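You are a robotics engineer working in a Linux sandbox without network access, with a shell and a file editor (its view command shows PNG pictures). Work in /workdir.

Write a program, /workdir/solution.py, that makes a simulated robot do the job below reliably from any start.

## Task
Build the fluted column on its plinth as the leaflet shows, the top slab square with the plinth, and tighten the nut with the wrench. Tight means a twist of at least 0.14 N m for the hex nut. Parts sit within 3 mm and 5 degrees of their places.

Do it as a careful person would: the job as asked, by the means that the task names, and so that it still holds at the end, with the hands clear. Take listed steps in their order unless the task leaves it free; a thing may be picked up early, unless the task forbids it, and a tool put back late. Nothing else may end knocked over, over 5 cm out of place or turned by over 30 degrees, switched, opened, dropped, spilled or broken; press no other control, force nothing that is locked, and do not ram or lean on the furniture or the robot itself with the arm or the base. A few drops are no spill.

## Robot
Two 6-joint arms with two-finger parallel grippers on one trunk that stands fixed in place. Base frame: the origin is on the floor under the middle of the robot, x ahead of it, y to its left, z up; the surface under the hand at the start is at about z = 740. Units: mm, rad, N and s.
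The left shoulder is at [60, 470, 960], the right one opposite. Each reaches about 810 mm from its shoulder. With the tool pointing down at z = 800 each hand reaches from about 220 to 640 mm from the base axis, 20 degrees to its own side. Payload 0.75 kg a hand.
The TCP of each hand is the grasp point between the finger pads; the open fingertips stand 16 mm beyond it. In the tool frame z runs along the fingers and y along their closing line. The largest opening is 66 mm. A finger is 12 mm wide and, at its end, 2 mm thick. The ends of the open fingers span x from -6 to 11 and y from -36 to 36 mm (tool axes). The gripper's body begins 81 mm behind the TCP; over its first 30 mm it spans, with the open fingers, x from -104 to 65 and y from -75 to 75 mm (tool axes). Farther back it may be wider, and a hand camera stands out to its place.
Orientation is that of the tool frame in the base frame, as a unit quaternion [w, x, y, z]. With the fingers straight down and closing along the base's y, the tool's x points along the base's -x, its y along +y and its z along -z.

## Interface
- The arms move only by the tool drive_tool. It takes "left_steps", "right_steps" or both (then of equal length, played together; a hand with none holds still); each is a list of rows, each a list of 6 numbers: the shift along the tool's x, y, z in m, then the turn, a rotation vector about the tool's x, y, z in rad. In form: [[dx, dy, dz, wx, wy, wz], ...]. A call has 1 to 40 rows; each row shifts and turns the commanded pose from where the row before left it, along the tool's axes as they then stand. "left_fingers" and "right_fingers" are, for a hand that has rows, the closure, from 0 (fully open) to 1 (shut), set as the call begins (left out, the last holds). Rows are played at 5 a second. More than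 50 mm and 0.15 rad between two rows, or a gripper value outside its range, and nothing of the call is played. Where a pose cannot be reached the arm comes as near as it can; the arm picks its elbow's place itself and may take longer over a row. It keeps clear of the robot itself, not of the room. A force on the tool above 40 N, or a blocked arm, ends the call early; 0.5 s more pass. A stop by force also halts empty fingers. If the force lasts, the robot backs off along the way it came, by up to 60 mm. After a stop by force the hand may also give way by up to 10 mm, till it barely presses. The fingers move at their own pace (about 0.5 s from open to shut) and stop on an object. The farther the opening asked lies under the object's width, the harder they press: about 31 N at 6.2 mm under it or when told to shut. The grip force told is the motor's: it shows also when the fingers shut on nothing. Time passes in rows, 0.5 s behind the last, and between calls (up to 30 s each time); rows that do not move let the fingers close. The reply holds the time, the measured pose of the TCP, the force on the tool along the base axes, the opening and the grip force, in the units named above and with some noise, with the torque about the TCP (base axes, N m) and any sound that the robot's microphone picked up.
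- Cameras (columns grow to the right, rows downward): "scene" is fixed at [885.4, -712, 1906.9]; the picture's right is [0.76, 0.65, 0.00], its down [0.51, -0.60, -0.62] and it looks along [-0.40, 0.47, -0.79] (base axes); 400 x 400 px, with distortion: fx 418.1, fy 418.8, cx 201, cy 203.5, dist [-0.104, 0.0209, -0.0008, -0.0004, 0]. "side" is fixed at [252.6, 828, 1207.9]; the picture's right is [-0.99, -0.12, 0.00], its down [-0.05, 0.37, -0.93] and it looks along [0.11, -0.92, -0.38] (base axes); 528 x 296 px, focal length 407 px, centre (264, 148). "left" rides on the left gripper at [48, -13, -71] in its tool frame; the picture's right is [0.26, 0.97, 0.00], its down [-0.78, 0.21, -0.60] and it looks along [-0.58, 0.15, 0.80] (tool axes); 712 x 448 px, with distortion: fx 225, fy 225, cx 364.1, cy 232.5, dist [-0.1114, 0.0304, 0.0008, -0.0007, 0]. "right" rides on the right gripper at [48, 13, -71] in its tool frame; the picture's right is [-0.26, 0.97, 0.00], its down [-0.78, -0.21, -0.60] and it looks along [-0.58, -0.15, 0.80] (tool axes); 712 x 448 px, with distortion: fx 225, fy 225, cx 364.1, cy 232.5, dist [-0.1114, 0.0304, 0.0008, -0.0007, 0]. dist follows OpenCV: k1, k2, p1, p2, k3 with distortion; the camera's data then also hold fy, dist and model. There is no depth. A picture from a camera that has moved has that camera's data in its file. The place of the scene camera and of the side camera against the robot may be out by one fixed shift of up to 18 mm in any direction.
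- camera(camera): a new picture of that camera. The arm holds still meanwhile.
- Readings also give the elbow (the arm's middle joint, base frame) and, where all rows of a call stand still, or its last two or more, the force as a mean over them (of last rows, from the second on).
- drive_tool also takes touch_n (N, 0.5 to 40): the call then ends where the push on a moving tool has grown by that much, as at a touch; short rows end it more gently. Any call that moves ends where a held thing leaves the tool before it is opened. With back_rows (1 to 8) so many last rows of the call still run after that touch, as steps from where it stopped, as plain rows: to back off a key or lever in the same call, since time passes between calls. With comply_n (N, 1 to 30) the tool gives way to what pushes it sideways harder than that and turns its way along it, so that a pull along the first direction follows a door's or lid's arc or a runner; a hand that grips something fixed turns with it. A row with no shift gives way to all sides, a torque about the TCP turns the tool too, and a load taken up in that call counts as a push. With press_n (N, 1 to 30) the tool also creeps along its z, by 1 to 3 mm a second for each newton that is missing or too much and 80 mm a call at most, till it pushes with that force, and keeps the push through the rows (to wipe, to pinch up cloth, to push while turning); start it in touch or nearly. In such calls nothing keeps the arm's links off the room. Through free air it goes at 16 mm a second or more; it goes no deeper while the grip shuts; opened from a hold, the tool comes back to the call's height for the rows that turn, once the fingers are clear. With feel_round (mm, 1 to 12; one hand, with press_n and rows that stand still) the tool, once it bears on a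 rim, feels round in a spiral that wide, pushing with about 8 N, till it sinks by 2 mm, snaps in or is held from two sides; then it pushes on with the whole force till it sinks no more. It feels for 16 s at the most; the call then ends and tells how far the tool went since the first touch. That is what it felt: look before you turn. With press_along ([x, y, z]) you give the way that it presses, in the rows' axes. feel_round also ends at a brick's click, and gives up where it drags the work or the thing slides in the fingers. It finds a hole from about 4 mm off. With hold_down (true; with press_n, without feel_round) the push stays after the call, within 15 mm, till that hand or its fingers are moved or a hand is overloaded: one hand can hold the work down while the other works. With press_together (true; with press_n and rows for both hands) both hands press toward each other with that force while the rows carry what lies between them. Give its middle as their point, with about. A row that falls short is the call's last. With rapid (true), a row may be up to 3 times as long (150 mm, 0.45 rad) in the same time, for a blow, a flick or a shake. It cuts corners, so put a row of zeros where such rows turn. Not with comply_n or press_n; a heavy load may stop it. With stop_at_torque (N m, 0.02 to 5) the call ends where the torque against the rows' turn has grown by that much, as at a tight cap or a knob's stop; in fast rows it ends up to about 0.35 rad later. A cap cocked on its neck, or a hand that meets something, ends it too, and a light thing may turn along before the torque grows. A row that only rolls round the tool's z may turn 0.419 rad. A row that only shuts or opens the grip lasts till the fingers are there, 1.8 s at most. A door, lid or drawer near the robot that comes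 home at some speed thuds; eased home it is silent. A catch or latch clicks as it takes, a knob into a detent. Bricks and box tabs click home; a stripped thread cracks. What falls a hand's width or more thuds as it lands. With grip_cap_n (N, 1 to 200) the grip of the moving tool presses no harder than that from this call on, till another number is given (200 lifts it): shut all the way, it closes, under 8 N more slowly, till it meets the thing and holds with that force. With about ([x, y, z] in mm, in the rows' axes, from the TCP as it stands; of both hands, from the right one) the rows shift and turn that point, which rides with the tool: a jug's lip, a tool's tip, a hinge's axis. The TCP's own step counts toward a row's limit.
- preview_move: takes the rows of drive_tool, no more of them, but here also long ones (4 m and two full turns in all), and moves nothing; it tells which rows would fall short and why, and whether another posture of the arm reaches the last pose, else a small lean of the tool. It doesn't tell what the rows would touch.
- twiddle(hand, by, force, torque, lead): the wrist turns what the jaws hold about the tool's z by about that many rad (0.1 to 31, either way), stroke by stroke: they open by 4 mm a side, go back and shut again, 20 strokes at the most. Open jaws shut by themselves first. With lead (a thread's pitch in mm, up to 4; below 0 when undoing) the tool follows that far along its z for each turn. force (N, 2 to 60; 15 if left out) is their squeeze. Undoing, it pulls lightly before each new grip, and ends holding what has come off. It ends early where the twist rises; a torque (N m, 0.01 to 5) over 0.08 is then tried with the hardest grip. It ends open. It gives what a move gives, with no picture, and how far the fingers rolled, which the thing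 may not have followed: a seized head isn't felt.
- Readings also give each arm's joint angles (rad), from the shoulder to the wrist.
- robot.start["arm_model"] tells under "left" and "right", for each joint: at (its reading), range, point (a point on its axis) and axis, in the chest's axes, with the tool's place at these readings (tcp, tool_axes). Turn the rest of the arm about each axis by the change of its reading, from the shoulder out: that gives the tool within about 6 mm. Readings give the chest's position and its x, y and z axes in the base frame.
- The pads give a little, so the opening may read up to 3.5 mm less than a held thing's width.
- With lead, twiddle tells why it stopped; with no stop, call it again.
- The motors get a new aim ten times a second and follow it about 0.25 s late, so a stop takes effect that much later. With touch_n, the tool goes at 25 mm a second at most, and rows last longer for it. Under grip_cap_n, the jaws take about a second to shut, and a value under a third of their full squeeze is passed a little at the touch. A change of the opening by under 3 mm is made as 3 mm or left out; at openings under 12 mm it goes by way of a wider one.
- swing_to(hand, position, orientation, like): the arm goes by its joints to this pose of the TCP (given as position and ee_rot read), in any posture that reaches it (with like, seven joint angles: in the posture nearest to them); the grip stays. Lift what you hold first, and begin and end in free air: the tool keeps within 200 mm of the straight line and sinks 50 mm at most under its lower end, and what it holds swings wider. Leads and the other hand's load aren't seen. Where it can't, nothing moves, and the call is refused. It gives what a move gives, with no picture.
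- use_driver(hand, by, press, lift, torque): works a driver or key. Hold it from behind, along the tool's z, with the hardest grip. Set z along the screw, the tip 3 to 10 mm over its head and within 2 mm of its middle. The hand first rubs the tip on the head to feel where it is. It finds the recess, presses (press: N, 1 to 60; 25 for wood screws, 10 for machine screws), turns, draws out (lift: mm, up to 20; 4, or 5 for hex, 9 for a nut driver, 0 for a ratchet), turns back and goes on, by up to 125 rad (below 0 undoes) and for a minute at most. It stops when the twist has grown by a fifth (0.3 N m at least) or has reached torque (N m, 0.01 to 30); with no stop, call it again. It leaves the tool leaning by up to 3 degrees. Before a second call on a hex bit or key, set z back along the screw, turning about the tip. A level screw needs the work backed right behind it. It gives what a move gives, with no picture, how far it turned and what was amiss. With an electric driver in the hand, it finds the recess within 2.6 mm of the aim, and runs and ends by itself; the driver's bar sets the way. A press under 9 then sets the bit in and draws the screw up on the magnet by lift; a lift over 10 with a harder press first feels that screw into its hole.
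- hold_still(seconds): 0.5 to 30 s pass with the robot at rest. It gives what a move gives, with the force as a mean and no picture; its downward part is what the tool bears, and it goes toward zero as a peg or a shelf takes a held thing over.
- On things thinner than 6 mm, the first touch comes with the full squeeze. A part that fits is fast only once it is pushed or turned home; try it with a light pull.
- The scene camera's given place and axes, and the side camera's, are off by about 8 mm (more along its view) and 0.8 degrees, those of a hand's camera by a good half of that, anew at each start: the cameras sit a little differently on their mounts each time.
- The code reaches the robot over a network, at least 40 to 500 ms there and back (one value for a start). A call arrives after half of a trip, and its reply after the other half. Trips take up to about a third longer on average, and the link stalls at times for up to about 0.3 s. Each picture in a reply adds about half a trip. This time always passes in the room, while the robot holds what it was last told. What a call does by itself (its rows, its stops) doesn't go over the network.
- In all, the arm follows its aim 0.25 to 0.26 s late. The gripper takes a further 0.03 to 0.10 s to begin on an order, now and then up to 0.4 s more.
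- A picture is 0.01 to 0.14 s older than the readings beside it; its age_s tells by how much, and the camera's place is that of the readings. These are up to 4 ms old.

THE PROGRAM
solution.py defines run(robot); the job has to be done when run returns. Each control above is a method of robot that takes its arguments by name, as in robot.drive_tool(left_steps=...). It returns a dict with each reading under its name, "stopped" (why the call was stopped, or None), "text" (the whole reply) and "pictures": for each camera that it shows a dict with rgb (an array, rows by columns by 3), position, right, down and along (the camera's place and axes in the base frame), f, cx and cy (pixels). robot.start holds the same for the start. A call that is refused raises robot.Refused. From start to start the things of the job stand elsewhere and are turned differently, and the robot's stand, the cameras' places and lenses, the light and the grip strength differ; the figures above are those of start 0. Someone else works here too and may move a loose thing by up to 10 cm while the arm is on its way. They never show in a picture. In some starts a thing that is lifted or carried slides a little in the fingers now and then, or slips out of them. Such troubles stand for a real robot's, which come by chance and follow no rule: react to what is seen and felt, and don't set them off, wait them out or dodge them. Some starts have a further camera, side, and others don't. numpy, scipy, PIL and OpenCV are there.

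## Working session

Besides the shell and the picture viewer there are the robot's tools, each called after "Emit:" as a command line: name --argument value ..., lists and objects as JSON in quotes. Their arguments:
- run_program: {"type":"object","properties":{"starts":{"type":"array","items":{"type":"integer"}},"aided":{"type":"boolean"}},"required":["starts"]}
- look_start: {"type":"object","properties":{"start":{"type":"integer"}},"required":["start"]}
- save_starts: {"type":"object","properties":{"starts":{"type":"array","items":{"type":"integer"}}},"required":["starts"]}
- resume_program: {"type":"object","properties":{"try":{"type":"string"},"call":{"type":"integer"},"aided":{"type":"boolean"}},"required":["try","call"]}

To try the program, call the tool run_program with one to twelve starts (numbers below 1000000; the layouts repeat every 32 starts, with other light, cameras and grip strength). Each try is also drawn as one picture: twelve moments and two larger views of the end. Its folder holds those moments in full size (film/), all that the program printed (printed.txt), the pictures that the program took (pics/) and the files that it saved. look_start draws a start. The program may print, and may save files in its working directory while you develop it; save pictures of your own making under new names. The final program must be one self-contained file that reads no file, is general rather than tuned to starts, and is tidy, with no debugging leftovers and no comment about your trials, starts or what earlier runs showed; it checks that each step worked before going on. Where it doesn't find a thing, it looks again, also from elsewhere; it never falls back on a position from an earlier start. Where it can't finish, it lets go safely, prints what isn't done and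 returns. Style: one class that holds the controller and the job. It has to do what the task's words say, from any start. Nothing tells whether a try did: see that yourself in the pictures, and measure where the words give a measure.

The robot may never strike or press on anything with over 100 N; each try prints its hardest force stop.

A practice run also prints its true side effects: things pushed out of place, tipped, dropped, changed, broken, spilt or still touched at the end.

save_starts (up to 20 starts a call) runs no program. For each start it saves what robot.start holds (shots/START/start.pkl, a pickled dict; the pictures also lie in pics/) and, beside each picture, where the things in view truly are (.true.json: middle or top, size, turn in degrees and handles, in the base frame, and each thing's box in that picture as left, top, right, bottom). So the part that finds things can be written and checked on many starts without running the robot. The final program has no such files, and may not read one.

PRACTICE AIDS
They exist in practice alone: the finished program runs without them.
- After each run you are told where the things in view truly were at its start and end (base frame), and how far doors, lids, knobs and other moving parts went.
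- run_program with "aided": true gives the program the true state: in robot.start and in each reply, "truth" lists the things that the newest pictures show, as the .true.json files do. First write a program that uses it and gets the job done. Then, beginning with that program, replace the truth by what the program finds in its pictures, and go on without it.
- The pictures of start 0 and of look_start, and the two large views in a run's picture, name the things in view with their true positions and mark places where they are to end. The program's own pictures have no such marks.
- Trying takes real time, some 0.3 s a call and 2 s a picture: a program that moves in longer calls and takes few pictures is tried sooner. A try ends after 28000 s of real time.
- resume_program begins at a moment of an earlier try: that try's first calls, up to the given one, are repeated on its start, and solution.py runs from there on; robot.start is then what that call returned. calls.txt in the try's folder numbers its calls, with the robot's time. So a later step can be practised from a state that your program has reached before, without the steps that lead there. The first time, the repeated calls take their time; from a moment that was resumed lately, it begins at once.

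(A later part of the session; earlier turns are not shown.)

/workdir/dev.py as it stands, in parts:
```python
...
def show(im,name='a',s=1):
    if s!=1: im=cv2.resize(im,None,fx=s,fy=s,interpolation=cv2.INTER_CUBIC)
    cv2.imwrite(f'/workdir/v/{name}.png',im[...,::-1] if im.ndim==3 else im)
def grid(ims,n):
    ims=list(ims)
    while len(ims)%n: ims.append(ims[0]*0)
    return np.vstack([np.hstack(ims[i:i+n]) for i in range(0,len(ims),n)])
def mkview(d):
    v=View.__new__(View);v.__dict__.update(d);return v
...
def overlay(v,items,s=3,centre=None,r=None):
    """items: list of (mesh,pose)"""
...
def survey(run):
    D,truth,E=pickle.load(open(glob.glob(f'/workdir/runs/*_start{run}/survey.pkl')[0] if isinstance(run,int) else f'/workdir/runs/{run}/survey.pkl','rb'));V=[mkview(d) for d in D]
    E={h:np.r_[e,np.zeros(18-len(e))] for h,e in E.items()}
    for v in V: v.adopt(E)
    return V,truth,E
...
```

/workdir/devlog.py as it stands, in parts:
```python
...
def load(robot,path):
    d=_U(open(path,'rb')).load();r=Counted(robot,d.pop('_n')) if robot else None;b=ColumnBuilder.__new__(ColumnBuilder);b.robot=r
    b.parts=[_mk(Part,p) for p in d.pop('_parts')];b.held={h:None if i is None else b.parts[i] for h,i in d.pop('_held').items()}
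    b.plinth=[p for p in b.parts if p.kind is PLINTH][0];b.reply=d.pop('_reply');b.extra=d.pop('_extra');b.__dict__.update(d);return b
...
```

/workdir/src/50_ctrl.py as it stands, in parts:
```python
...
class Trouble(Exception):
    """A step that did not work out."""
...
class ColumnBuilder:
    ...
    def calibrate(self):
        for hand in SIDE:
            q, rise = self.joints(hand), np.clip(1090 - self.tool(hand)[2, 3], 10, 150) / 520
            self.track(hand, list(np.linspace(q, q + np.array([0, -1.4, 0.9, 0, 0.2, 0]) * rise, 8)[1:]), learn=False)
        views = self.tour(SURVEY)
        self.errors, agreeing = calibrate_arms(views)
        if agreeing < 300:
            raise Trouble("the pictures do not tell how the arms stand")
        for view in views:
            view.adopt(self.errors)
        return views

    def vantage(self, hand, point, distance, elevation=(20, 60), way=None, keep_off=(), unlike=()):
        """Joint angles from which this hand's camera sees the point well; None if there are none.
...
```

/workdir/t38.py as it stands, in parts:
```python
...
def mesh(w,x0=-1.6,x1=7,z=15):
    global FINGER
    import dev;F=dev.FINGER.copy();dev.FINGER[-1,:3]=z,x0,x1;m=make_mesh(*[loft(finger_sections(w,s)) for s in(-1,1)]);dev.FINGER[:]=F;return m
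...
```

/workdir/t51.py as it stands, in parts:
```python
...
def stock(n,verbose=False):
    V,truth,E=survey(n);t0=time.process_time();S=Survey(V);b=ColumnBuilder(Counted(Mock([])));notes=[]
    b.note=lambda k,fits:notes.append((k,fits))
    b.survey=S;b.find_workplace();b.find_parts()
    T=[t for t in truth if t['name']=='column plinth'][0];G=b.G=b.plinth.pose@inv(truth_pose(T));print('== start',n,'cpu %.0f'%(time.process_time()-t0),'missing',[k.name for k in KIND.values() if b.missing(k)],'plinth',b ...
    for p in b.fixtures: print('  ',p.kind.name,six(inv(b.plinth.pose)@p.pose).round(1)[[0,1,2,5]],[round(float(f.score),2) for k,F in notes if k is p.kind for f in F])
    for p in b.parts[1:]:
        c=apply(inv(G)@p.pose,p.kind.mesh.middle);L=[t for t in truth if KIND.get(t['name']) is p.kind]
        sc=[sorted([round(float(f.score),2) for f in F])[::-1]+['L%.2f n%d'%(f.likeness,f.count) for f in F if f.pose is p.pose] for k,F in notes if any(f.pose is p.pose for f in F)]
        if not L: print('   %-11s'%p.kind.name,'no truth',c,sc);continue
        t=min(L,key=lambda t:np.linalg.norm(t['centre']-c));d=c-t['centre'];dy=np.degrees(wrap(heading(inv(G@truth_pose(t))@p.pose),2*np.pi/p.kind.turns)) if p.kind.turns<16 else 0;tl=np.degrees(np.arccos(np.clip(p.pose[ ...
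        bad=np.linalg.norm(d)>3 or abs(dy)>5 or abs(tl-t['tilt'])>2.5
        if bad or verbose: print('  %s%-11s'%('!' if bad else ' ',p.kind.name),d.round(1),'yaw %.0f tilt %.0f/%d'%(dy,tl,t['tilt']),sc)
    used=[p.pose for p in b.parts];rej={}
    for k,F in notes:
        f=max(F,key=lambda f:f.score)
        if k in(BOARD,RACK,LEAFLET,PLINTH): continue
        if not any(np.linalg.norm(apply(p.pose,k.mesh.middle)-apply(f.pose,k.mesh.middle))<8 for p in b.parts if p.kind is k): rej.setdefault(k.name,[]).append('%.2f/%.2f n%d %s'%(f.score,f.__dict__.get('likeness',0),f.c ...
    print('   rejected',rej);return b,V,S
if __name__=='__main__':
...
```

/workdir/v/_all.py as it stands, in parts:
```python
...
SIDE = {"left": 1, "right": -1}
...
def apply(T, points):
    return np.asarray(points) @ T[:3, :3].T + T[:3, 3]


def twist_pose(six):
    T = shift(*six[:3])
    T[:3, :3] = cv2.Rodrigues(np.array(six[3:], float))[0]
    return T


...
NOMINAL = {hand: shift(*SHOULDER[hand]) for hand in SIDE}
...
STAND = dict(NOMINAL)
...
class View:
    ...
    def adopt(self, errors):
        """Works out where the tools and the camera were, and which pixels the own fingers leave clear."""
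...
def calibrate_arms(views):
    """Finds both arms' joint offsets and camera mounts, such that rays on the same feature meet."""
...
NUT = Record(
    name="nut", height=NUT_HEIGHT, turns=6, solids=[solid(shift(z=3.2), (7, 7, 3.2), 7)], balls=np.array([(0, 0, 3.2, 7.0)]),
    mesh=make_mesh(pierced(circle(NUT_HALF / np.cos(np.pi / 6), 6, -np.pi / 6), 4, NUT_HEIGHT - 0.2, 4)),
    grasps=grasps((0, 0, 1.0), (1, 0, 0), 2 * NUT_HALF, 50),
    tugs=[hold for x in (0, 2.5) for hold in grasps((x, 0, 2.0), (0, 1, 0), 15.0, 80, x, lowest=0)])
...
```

```bash
cd /workdir; python3 - <<'EOF'
p='/workdir/src/50_ctrl.py';s=open(p).read()
s=s.replace("""        self.errors, agreeing = calibrate_arms(views)
        if agreeing < 300:
            raise Trouble("the pictures do not tell how the arms stand")
        for view in views:
""","""        errors, agreeing = calibrate_arms(views)
        if agreeing < 300:
            raise Trouble("the pictures do not tell how the arms stand")
        self.errors = errors
        for hand in SIDE:
            STAND[hand], self.adrift[hand] = NOMINAL[hand] @ twist_pose(errors[hand][12:]), True
        for view in views:
""")
open(p,'w').write(s)
p='/workdir/dev.py';s=open(p).read()
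s=s.replace("""    E={h:np.r_[e,np.zeros(18-len(e))] for h,e in E.items()}
""","""    if len(E['left'])<18: E=pickle.load(open('/workdir/v/ray_%d.pkl'%run,'rb'))
    for h in SIDE: STAND[h]=NOMINAL[h]@twist_pose(E[h][12:])
""")
s+='''
def close(n):
    V,truth,E=survey(n);W=[mkview(d) for d in pickle.load(open(glob.glob(f'/workdir/runs/*_start{n}/close.pkl')[0],'rb'))[0]]
    for v in W: v.adopt(E)
    return W
'''
open(p,'w').write(s)
p='/workdir/t51.py';s=open(p).read()
s=s.replace("print('   rejected',rej);return b,V,S","print('   rejected',rej);b.survey.views=None;b.survey.layers={};b.note=None;pickle.dump((b.G,b.table,S.tint,S.inland,[(p.kind.name,p.pose) for p in b.parts],[(p.kind.name,p.pose) for p in b.fixtures]),open('v/stock_%d.pkl'%n,'wb'));return b,V,S")
open(p,'w').write(s)
EOF
(python3 t51.py 0 4 51 63 38 39 45 52 65 72 > o1.txt & python3 t51.py 73 75 79 81 83 86 92 93 71 84 > o2.txt; wait); cat o1.txt o2.txt | grep -v "leaflet\|rack\|board\|rejected\|!nut" | grep -v "missing \[\]"
cat > t62.py <<'EOF'
from dev import *
ims=[]
for n in (65,72,73,75,79,81,83,92,93,71,84):
    W=close(n);st=pickle.load(open('v/stock_%d.pkl'%n,'rb'));P=dict(st[4])['nut'];c=apply(P,NUT.mesh.middle)
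    for v in W: ims.append(overlay(v,[],3,c,30))
    cv2.putText(ims[-3],str(n),(3,15),0,.5,(255,255,0),2)
show(grid(ims,9))
EOF
python3 t62.py
```

```text
   spanner     no truth [232.94  40.43 761.08] [[0.63, 0.51, 'L0.59 n606']]
rss 318
  !stave       [-6.7 41.  -9.2] yaw 5 tilt 105/77 [[0.7, 0.48, 0.45, 0.42, 'L0.96 n325']]
  !spanner     [-2.5  0.9  2.3] yaw -1 tilt 0/2 [[0.62, 0.51, 'L0.55 n588']]
   nut         no truth [373.82  -2.84 752.52] [[0.67, 'L0.40 n190']]
  !spanner     [-1.9  0.7  2.3] yaw -1 tilt 0/2 [[0.62, 0.5, 'L0.70 n616']]
rss 322
```

View /workdir/v/a.png

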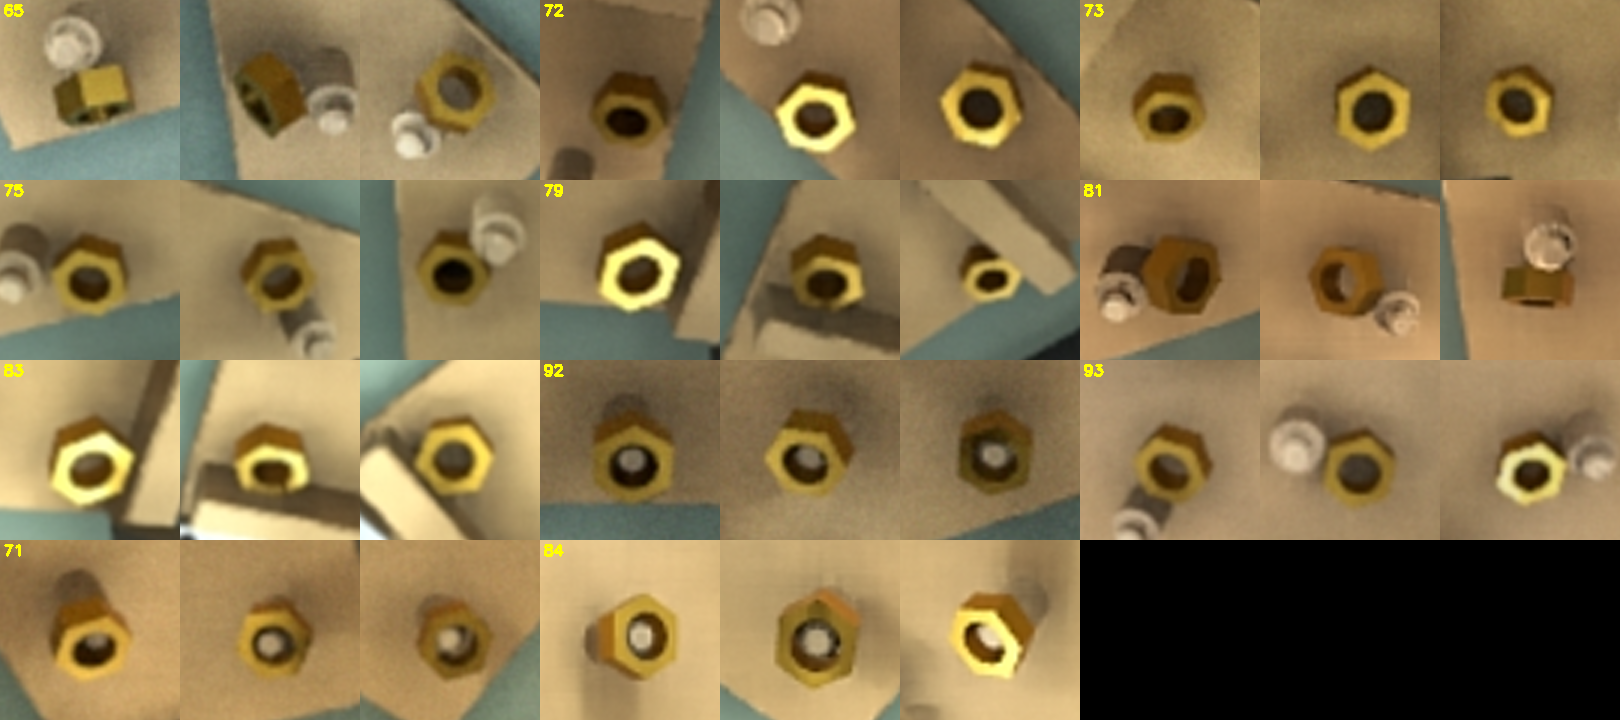

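```bash
cd /workdir && ls && wc -l src/*.py
```

```text
E52.pkl
build.py
dev.py
devlog.py
errfit.py
lib0.py
mock.py
o1.txt
o2.txt
pics
plan1.pkl
plan1.py
runs
sfm.py
shots
solution.py
src
src_011
src_014
start0
t1.py
t10.py
t11.py
t12.py
t13.py
t14.py
t15.py
t16.py
t17.py
t18.py
t19.py
t2.py
t20.py
t21.py
t22.py
t23.py
t24.py
t25.py
t26.py
t27.py
t28.py
t29.py
t3.py
t30.py
t31.py
t32.py
t33.py
t34.py
t35.py
t36.py
t37.py
t38.py
t39.py
t4.py
t40.py
t41.py
t42.py
t43.py
t44.py
t45.py
t46.py
t47.py
t48.py
t49.py
t5.py
t50.py
t51.py
t52.py
t53.py
t54.py
t55.py
t56.py
t57.py
t58.py
t59.py
t6.py
t60.py
t61.py
t62.py
t7.py
t8.py
t9.py
up.py
v
views6.pkl
wd.py
x10.py
x11.py
x12.py
x14.py
x7.py
x8.py
x9.py
   303 src/10_geom.py
    39 src/15_hand.py
   203 src/20_plan.py
   211 src/25_mesh.py
   123 src/30_parts.py
   137 src/40_find.py
   375 src/50_ctrl.py
    81 src/55_stock.py
   254 src/60_carry.py
   221 src/70_job.py
  1947 total
```

```bash
cd /workdir && cat src/10_geom.py src/15_hand.py
```

```text
"""Builds the fluted column and tightens its nut.  Units: mm, rad, N; poses are 4 x 4 matrices."""
import functools
import itertools
from types import SimpleNamespace as Record

import cv2
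import numpy as np
from scipy import ndimage
from scipy.optimize import linear_sum_assignment
from scipy.spatial.transform import Rotation

cv2.setNumThreads(1)
deg = np.radians
UP = np.array([0.0, 0.0, 1.0])
SIDE = {"left": 1, "right": -1}
OTHER = {"left": "right", "right": "left"}
TABLE = 740.0


# ---------------------------------------------------------------- poses

def unit(v):
    v = np.asarray(v, float)
    return v / (np.linalg.norm(v, axis=-1, keepdims=True) + 1e-12)


def wrap(angle, period=2 * np.pi):
    return (angle + period / 2) % period - period / 2


def shift(x=0.0, y=0.0, z=0.0):
    T = np.eye(4)
    T[:3, 3] = x, y, z
    return T


def turn(axis, angle):
    T = np.eye(4)
    i, j = (axis + 1) % 3, (axis + 2) % 3
    T[i, i] = T[j, j] = np.cos(angle)
    T[j, i] = np.sin(angle)
    T[i, j] = -T[j, i]
    return T


def rot_x(angle):
    return turn(0, angle)


def rot_y(angle):
    return turn(1, angle)


def rot_z(angle):
    return turn(2, angle)


def frame(origin, z, y):
    """The pose at origin with this z axis and a y axis as near to y as may be."""
    T = shift(*origin)
    T[:3, 2] = unit(z)
    T[:3, 0] = unit(np.cross(y, z))
    T[:3, 1] = np.cross(T[:3, 2], T[:3, 0])
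    return T


def inv(T):
    out = np.eye(4)
    out[:3, :3] = T[:3, :3].T
    out[:3, 3] = -T[:3, :3].T @ T[:3, 3]
    return out


def apply(T, points):
    return np.asarray(points) @ T[:3, :3].T + T[:3, 3]


def twist_pose(six):
    T = shift(*six[:3])
    T[:3, :3] = cv2.Rodrigues(np.array(six[3:], float))[0]
    return T


def pose_twist(T):
    return np.r_[T[:3, 3], Rotation.from_matrix(T[:3, :3]).as_rotvec()]


def between(A, B, share):
    return A @ twist_pose(pose_twist(inv(A) @ B) * share)


def gap(A, B):
    """Distance and angle between two poses."""
    six = pose_twist(inv(A) @ B)
    return np.linalg.norm(six[:3]), np.linalg.norm(six[3:])


def heading(T):
    return np.arctan2(T[1, 0], T[0, 0])


DOWN = rot_y(np.pi)


# ---------------------------------------------------------------- the arms

UPPER_ARM, ELBOW_OFFSET, FOREARM, HAND = 300.0, 59.55, 300.0, 199.7
JOINT_LOW = np.array([-3.054, -1.815, 0.035, -3.054, -1.833, -3.054])
JOINT_HIGH = np.array([3.054, 1.222, 3.107, 3.054, 2.199, 3.054])
JOINT_LEVERS = np.array([600.0, 550, 400, 220, 250, 110])
MOST_FOLDED = 3.2
SHOULDER = {hand: np.array([60.0, 470.0 * s, 960.0]) for hand, s in SIDE.items()}
NOMINAL = {hand: shift(*SHOULDER[hand]) for hand in SIDE}
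# How each shoulder truly stands, once the pictures have told.
STAND = dict(NOMINAL)
MOUNT = {hand: shift(48.1, -12.7 * s, -70.9) @ rot_z(deg(165.17) * s) @ rot_y(deg(36.63)) @ rot_z(-np.pi / 2)
         for hand, s in SIDE.items()}


def arm_frames(hand, q, stand=None):
    """The frames behind each of the six joints; the last is the tool's."""
    s = SIDE[hand]
    waist = (STAND[hand] if stand is None else stand) @ rot_z(-s * q[0])
    upper = waist @ rot_y(q[1])
    elbow = upper @ shift(ELBOW_OFFSET, 0, UPPER_ARM) @ rot_y(q[2])
    roll = elbow @ shift(z=FOREARM) @ rot_z(-s * q[3])
    wrist = roll @ rot_y(q[4])
    return waist, upper, elbow, roll, wrist, wrist @ rot_z(-s * q[5]) @ shift(z=HAND)


def forward(hand, q, stand=None):
    return arm_frames(hand, q, stand)[5]


def true_tool(hand, q, errors):
    """The tool's pose at these motor angles.  The errors: six of the joints, six of the camera's mount, six of the stand."""
    return forward(hand, q + errors[:6], NOMINAL[hand] @ twist_pose(errors[12:]))


def jacobian(hand, q):
    """Shift of the TCP and turn of the tool (base axes) for each radian of each joint."""
    frames = np.array(arm_frames(hand, q))
    axes = frames[np.arange(6), :3, [2, 1, 1, 2, 1, 2]] * np.array([-SIDE[hand], 1, 1, -SIDE[hand], 1, -SIDE[hand]])[:, None]
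    return np.vstack([np.cross(axes, frames[5, :3, 3] - frames[:, :3, 3]).T, axes.T])


def turns(axis, angles):
    R = np.zeros((len(angles), 3, 3))
    i, j = (axis + 1) % 3, (axis + 2) % 3
    R[:, axis, axis] = 1
    R[:, i, i] = R[:, j, j] = np.cos(angles)
    R[:, j, i] = np.sin(angles)
    R[:, i, j] = -R[:, j, i]
    return R


def inverse(hand, poses):
    """Joint angles (elbow up, wrist bent forward) for one tool pose or a stack of them; NaN where too far."""
    s, T = SIDE[hand], inv(STAND[hand]) @ np.reshape(poses, (-1, 4, 4))
    x, y, z = (T[:, :3, 3] - HAND * T[:, :3, 2]).T
    link, lean = np.hypot(ELBOW_OFFSET, UPPER_ARM), np.arctan2(ELBOW_OFFSET, UPPER_ARM)
    cosine = (x * x + y * y + z * z - link ** 2 - FOREARM ** 2) / (2 * link * FOREARM)
    bend = np.arccos(np.where(np.abs(cosine) <= 1, cosine, np.nan))
    q1, q3 = -s * np.arctan2(y, x), bend + lean
    q2 = np.arctan2(np.hypot(x, y), z) - np.arctan2(FOREARM * np.sin(bend), link + FOREARM * cosine) - lean
    M = turns(1, -q2 - q3) @ turns(2, s * q1) @ T[:, :3, :3]
    Q = np.c_[q1, q2, q3, -s * np.arctan2(M[:, 1, 2], M[:, 0, 2]), np.arccos(np.clip(M[:, 2, 2], -1, 1)),
              -s * np.arctan2(M[:, 2, 1], -M[:, 2, 0])]
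    return Q.reshape(np.shape(poses)[:-2] + (6,))


def ease(Q):
    """How far (rad) the arm is from its limits, from being stretched or folded up, and from a straight wrist."""
    spare = np.minimum(Q - JOINT_LOW, JOINT_HIGH - Q).min(-1) - 0.05
    posture = np.minimum(np.minimum(Q[..., 2] - 0.36, MOST_FOLDED - Q[..., 2] + Q[..., 1]), Q[..., 4] - 0.17)
    return np.nan_to_num(np.minimum(spare, posture), nan=-1.0)


def ease_along(Q):
    """The least ease along ways of joint angles (last but one axis); -1 where the wrist would have to jump."""
    jump = np.nan_to_num(np.abs(np.diff(Q, axis=-2))).max((-1, -2), initial=0)
    return np.where(jump > 0.9, -1.0, ease(Q).min(-1))


# ---------------------------------------------------------------- the hand cameras

class View:
    """A hand camera's picture, with both arms' motor angles and openings at that time."""

    def __init__(self, hand, picture, joints, widths, errors):
        self.hand, self.joints, self.widths = hand, joints, widths
        self.rgb = np.ascontiguousarray(picture["rgb"][:, :, :3])
        self.focal = np.array([picture["f"], picture.get("fy", picture["f"])], float)
        self.centre = np.array([picture["cx"], picture["cy"]], float) - 0.5
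        self.dist = np.array(picture.get("dist", np.zeros(5)), float)
        self.adopt(errors)

    def adopt(self, errors):
        """Works out where the tools and the camera were, and which pixels the own fingers leave clear."""
        self.tools = {hand: true_tool(hand, self.joints[hand], errors[hand]) for hand in SIDE}
        self.pose = self.camera_pose(errors[self.hand])
        self.eye = self.pose[:3, 3]
        covered = np.zeros(self.rgb.shape[:2], np.uint8)
        for side in (-1, 1):
            corners = np.array(finger_sections(self.widths[self.hand], side))
            points = apply(self.tools[self.hand], np.linspace(corners[:-1], corners[1:], 8).reshape(-1, 3))
            pixels = self.project(points[(points - self.eye) @ self.pose[:3, 2] > 2])
            cv2.fillConvexPoly(covered, cv2.convexHull(np.clip(pixels, -3000, 3000).astype(np.int32)), 1)
        rim = 9 if errors[self.hand].any() else 45
        self.clear = cv2.dilate(covered, np.ones((rim, rim), np.uint8)) == 0

    def move(self, T):
        """Takes the camera and its hand to have stood elsewhere."""
        self.pose, self.tools[self.hand] = T @ self.pose, T @ self.tools[self.hand]
        self.eye = self.pose[:3, 3]

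    def tones(self):
        """Brightness and two colour differences, on a scale on which light and shade count alike."""
        r, g, b = np.log(cv2.GaussianBlur(self.rgb.astype(np.float32), (0, 0), 0.6) + 25).transpose(2, 0, 1)
        return np.dstack([(r + g + b) / 3, 1.6 * (r - g), 0.8 * (g - b)])

    def camera_pose(self, errors):
        return true_tool(self.hand, self.joints[self.hand], errors) @ MOUNT[self.hand] @ twist_pose(errors[6:12])

    def project(self, points):
        """Pixels of points in the base frame; far outside the picture for what lies behind or beside it."""
        local = (points - self.eye) @ self.pose[:3, :3]
        depth = np.maximum(local[..., 2], 1e-3)
        x, y = local[..., 0] / depth, local[..., 1] / depth
        r2 = np.minimum(x * x + y * y, 6.0)
        k1, k2, p1, p2, k3 = self.dist
        radial = 1 + r2 * (k1 + r2 * (k2 + r2 * k3))
        x, y = np.clip(x, -20, 20), np.clip(y, -20, 20)
        return np.stack([x * radial + 2 * p1 * x * y + p2 * (r2 + 2 * x * x),
                         y * radial + p1 * (r2 + 2 * y * y) + 2 * p2 * x * y], -1) * self.focal + self.centre

    def bearings(self, pixels):
        """Unit rays through pixels, in the camera's axes."""
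        flat = (np.asarray(pixels, float).reshape(-1, 1, 2) - self.centre) / self.focal
        ideal = cv2.undistortPointsIter(flat, np.eye(3), self.dist, None, None, (3, 30, 1e-8))[:, 0]
        return unit(np.c_[ideal, np.ones(len(ideal))])

    def rays(self, pixels):
        return self.bearings(pixels) @ self.pose[:3, :3].T

    def shows(self, pixels, margin=0):
        """Which pixels lie in the picture and clear of the fingers."""
        height, width = self.clear.shape
        u, v = np.moveaxis(np.round(pixels).astype(int), -1, 0)
        inside = (u >= margin) & (u < width - margin) & (v >= margin) & (v < height - margin)
        return inside & self.clear[np.clip(v, 0, height - 1), np.clip(u, 0, width - 1)]


ERROR_PRIOR = np.r_[deg([0.7, 0.35, 0.35, 2.5, 2.0, 3.0]), 4.0, 4.0, 4.0, deg([0.45, 0.45, 0.45]), 5.0, 5.0, 1.0, deg([0.25, 0.25, 0.01])]


def match_features(views):
    """Pairs of rays (camera axes) on the same feature in two views: first view, second view, ray, ray."""
    sift = cv2.SIFT_create(1300, contrastThreshold=0.015)
    features = []
    for view in views:
        points, codes = sift.detectAndCompute(cv2.cvtColor(view.rgb, cv2.COLOR_RGB2GRAY), view.clear.astype(np.uint8))
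        if codes is None or len(codes) < 10:
            features.append(None)
            continue
        pixels = np.array([p.pt for p in points]) - 0.25
        features.append((view.bearings(pixels), np.sqrt(codes / codes.sum(1, keepdims=True))))
    pairs = []
    for (i, a), (j, b) in itertools.combinations(enumerate(features), 2):
        if a is None or b is None or views[i].pose[:3, 2] @ views[j].pose[:3, 2] < 0.2:
            continue
        likeness = a[1] @ b[1].T
        best = likeness.argmax(1)
        two = 1 - np.partition(likeness, -2, axis=1)[:, -2:]
        keep = np.nonzero((two[:, 1] < 0.6 * two[:, 0]) & (likeness.argmax(0)[best] == np.arange(len(best))))[0]
        pairs.append((np.full(len(keep), i), np.full(len(keep), j), a[0][keep], b[0][best[keep]]))
    return [np.concatenate(column) for column in zip(*pairs)]


def calibrate_arms(views):
    """Finds both arms' joint offsets and camera mounts, such that rays on the same feature meet."""
    first, second, ray_a, ray_b = match_features(views)
    owner = np.array([list(SIDE).index(view.hand) for view in views])
    prior = np.tile(ERROR_PRIOR, 2)

    def misses(errors):
        poses = np.array([view.camera_pose(errors.reshape(2, -1)[k]) for view, k in zip(views, owner)])
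        a = np.einsum("nij,nj->ni", poses[first, :3, :3], ray_a)
        b = np.einsum("nij,nj->ni", poses[second, :3, :3], ray_b)
        base = unit(poses[second, :3, 3] - poses[first, :3, 3])
        normal_a, normal_b = np.cross(base, a), np.cross(base, b)
        return 225 * (normal_a * b).sum(1) / np.sqrt((normal_a ** 2).sum(1) + (normal_b ** 2).sum(1) + 0.01)

    errors = np.zeros(len(prior))
    for step, scale in enumerate(np.r_[np.geomspace(12, 0.5, 14), [0.5] * 6]):
        miss = misses(errors)
        if step % 4 == 0:
            slope = np.array([(misses(errors + 1e-3 * row) - miss) / 1e-3 for row in np.diag(prior)]).T
        weight = 1 / (1 + (miss / scale) ** 2) ** 2 / scale ** 2 / 4
        normal = slope.T @ (slope * weight[:, None]) + np.eye(len(prior))
        errors -= prior * np.linalg.solve(normal, slope.T @ (weight * miss) + errors / prior)
    return dict(zip(SIDE, errors.reshape(2, -1))), int((np.abs(misses(errors)) < 0.7).sum())


# ---------------------------------------------------------------- the gripper's shape

OPEN = 66.0
TIP = np.array([3.3, 0.0, 16.0])
TIP_HALF = 5.8
# Sections of a finger: z, least and greatest x, inner and outer y beyond half the opening.
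FINGER = np.array([(-75, -24, 24, 7.5, 27), (-55, -27, 29, 7.5, 27), (-45, -24, 29, 6.3, 25), (-33, -20.5, 21, 5, 22),
                   (16, -2.5, 9.1, 0.2, 1.6)])


def finger_sections(width, side):
    sections = []
    for z, x0, x1, inner, outer in FINGER:
        y0, y1 = sorted((side * (width / 2 + inner), side * (width / 2 + outer)))
        sections.append([(x0, y0, z), (x1, y0, z), (x1, y1, z), (x0, y1, z)])
    return sections


def finger_balls():
    balls = []
    for z, count in (15, 3), (10, 3), (2, 3), (-7, 3), (-19, 3), (-35, 3), (-58, 3):
        x0, x1, inner, outer = (np.interp(z, FINGER[:, 0], column) for column in FINGER.T[1:])
        radius = (outer - inner) * 0.58
        balls += [(x, (inner + outer) / 2, z, radius) for x in np.linspace(x0 + 0.8 * radius, x1 - 0.8 * radius, count)]
    return np.array(balls)


FINGER_BALLS = finger_balls()
BODY_BALLS = np.array([(x, y, -93, 22) for x in (-11, 11) for y in (-60, -30, 0, 30, 60)]
                      + [(0, y, -128, 38) for y in (-20, 20)] + [(0, 0, -165, 40), (50, -13, -78, 15),
                                                                 (-48, 0, -122, 30), (-82, 0, -118, 34)], float)


def hand_balls(hand, width):
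    """Balls (x, y, z and radius, in tool axes) that cover the gripper at this opening."""
    finger = FINGER_BALLS + [0, width / 2, 0, 0]
    return np.vstack([finger, finger * [1, -1, 1, 1], BODY_BALLS * [1, SIDE[hand], 1, 1]])
```

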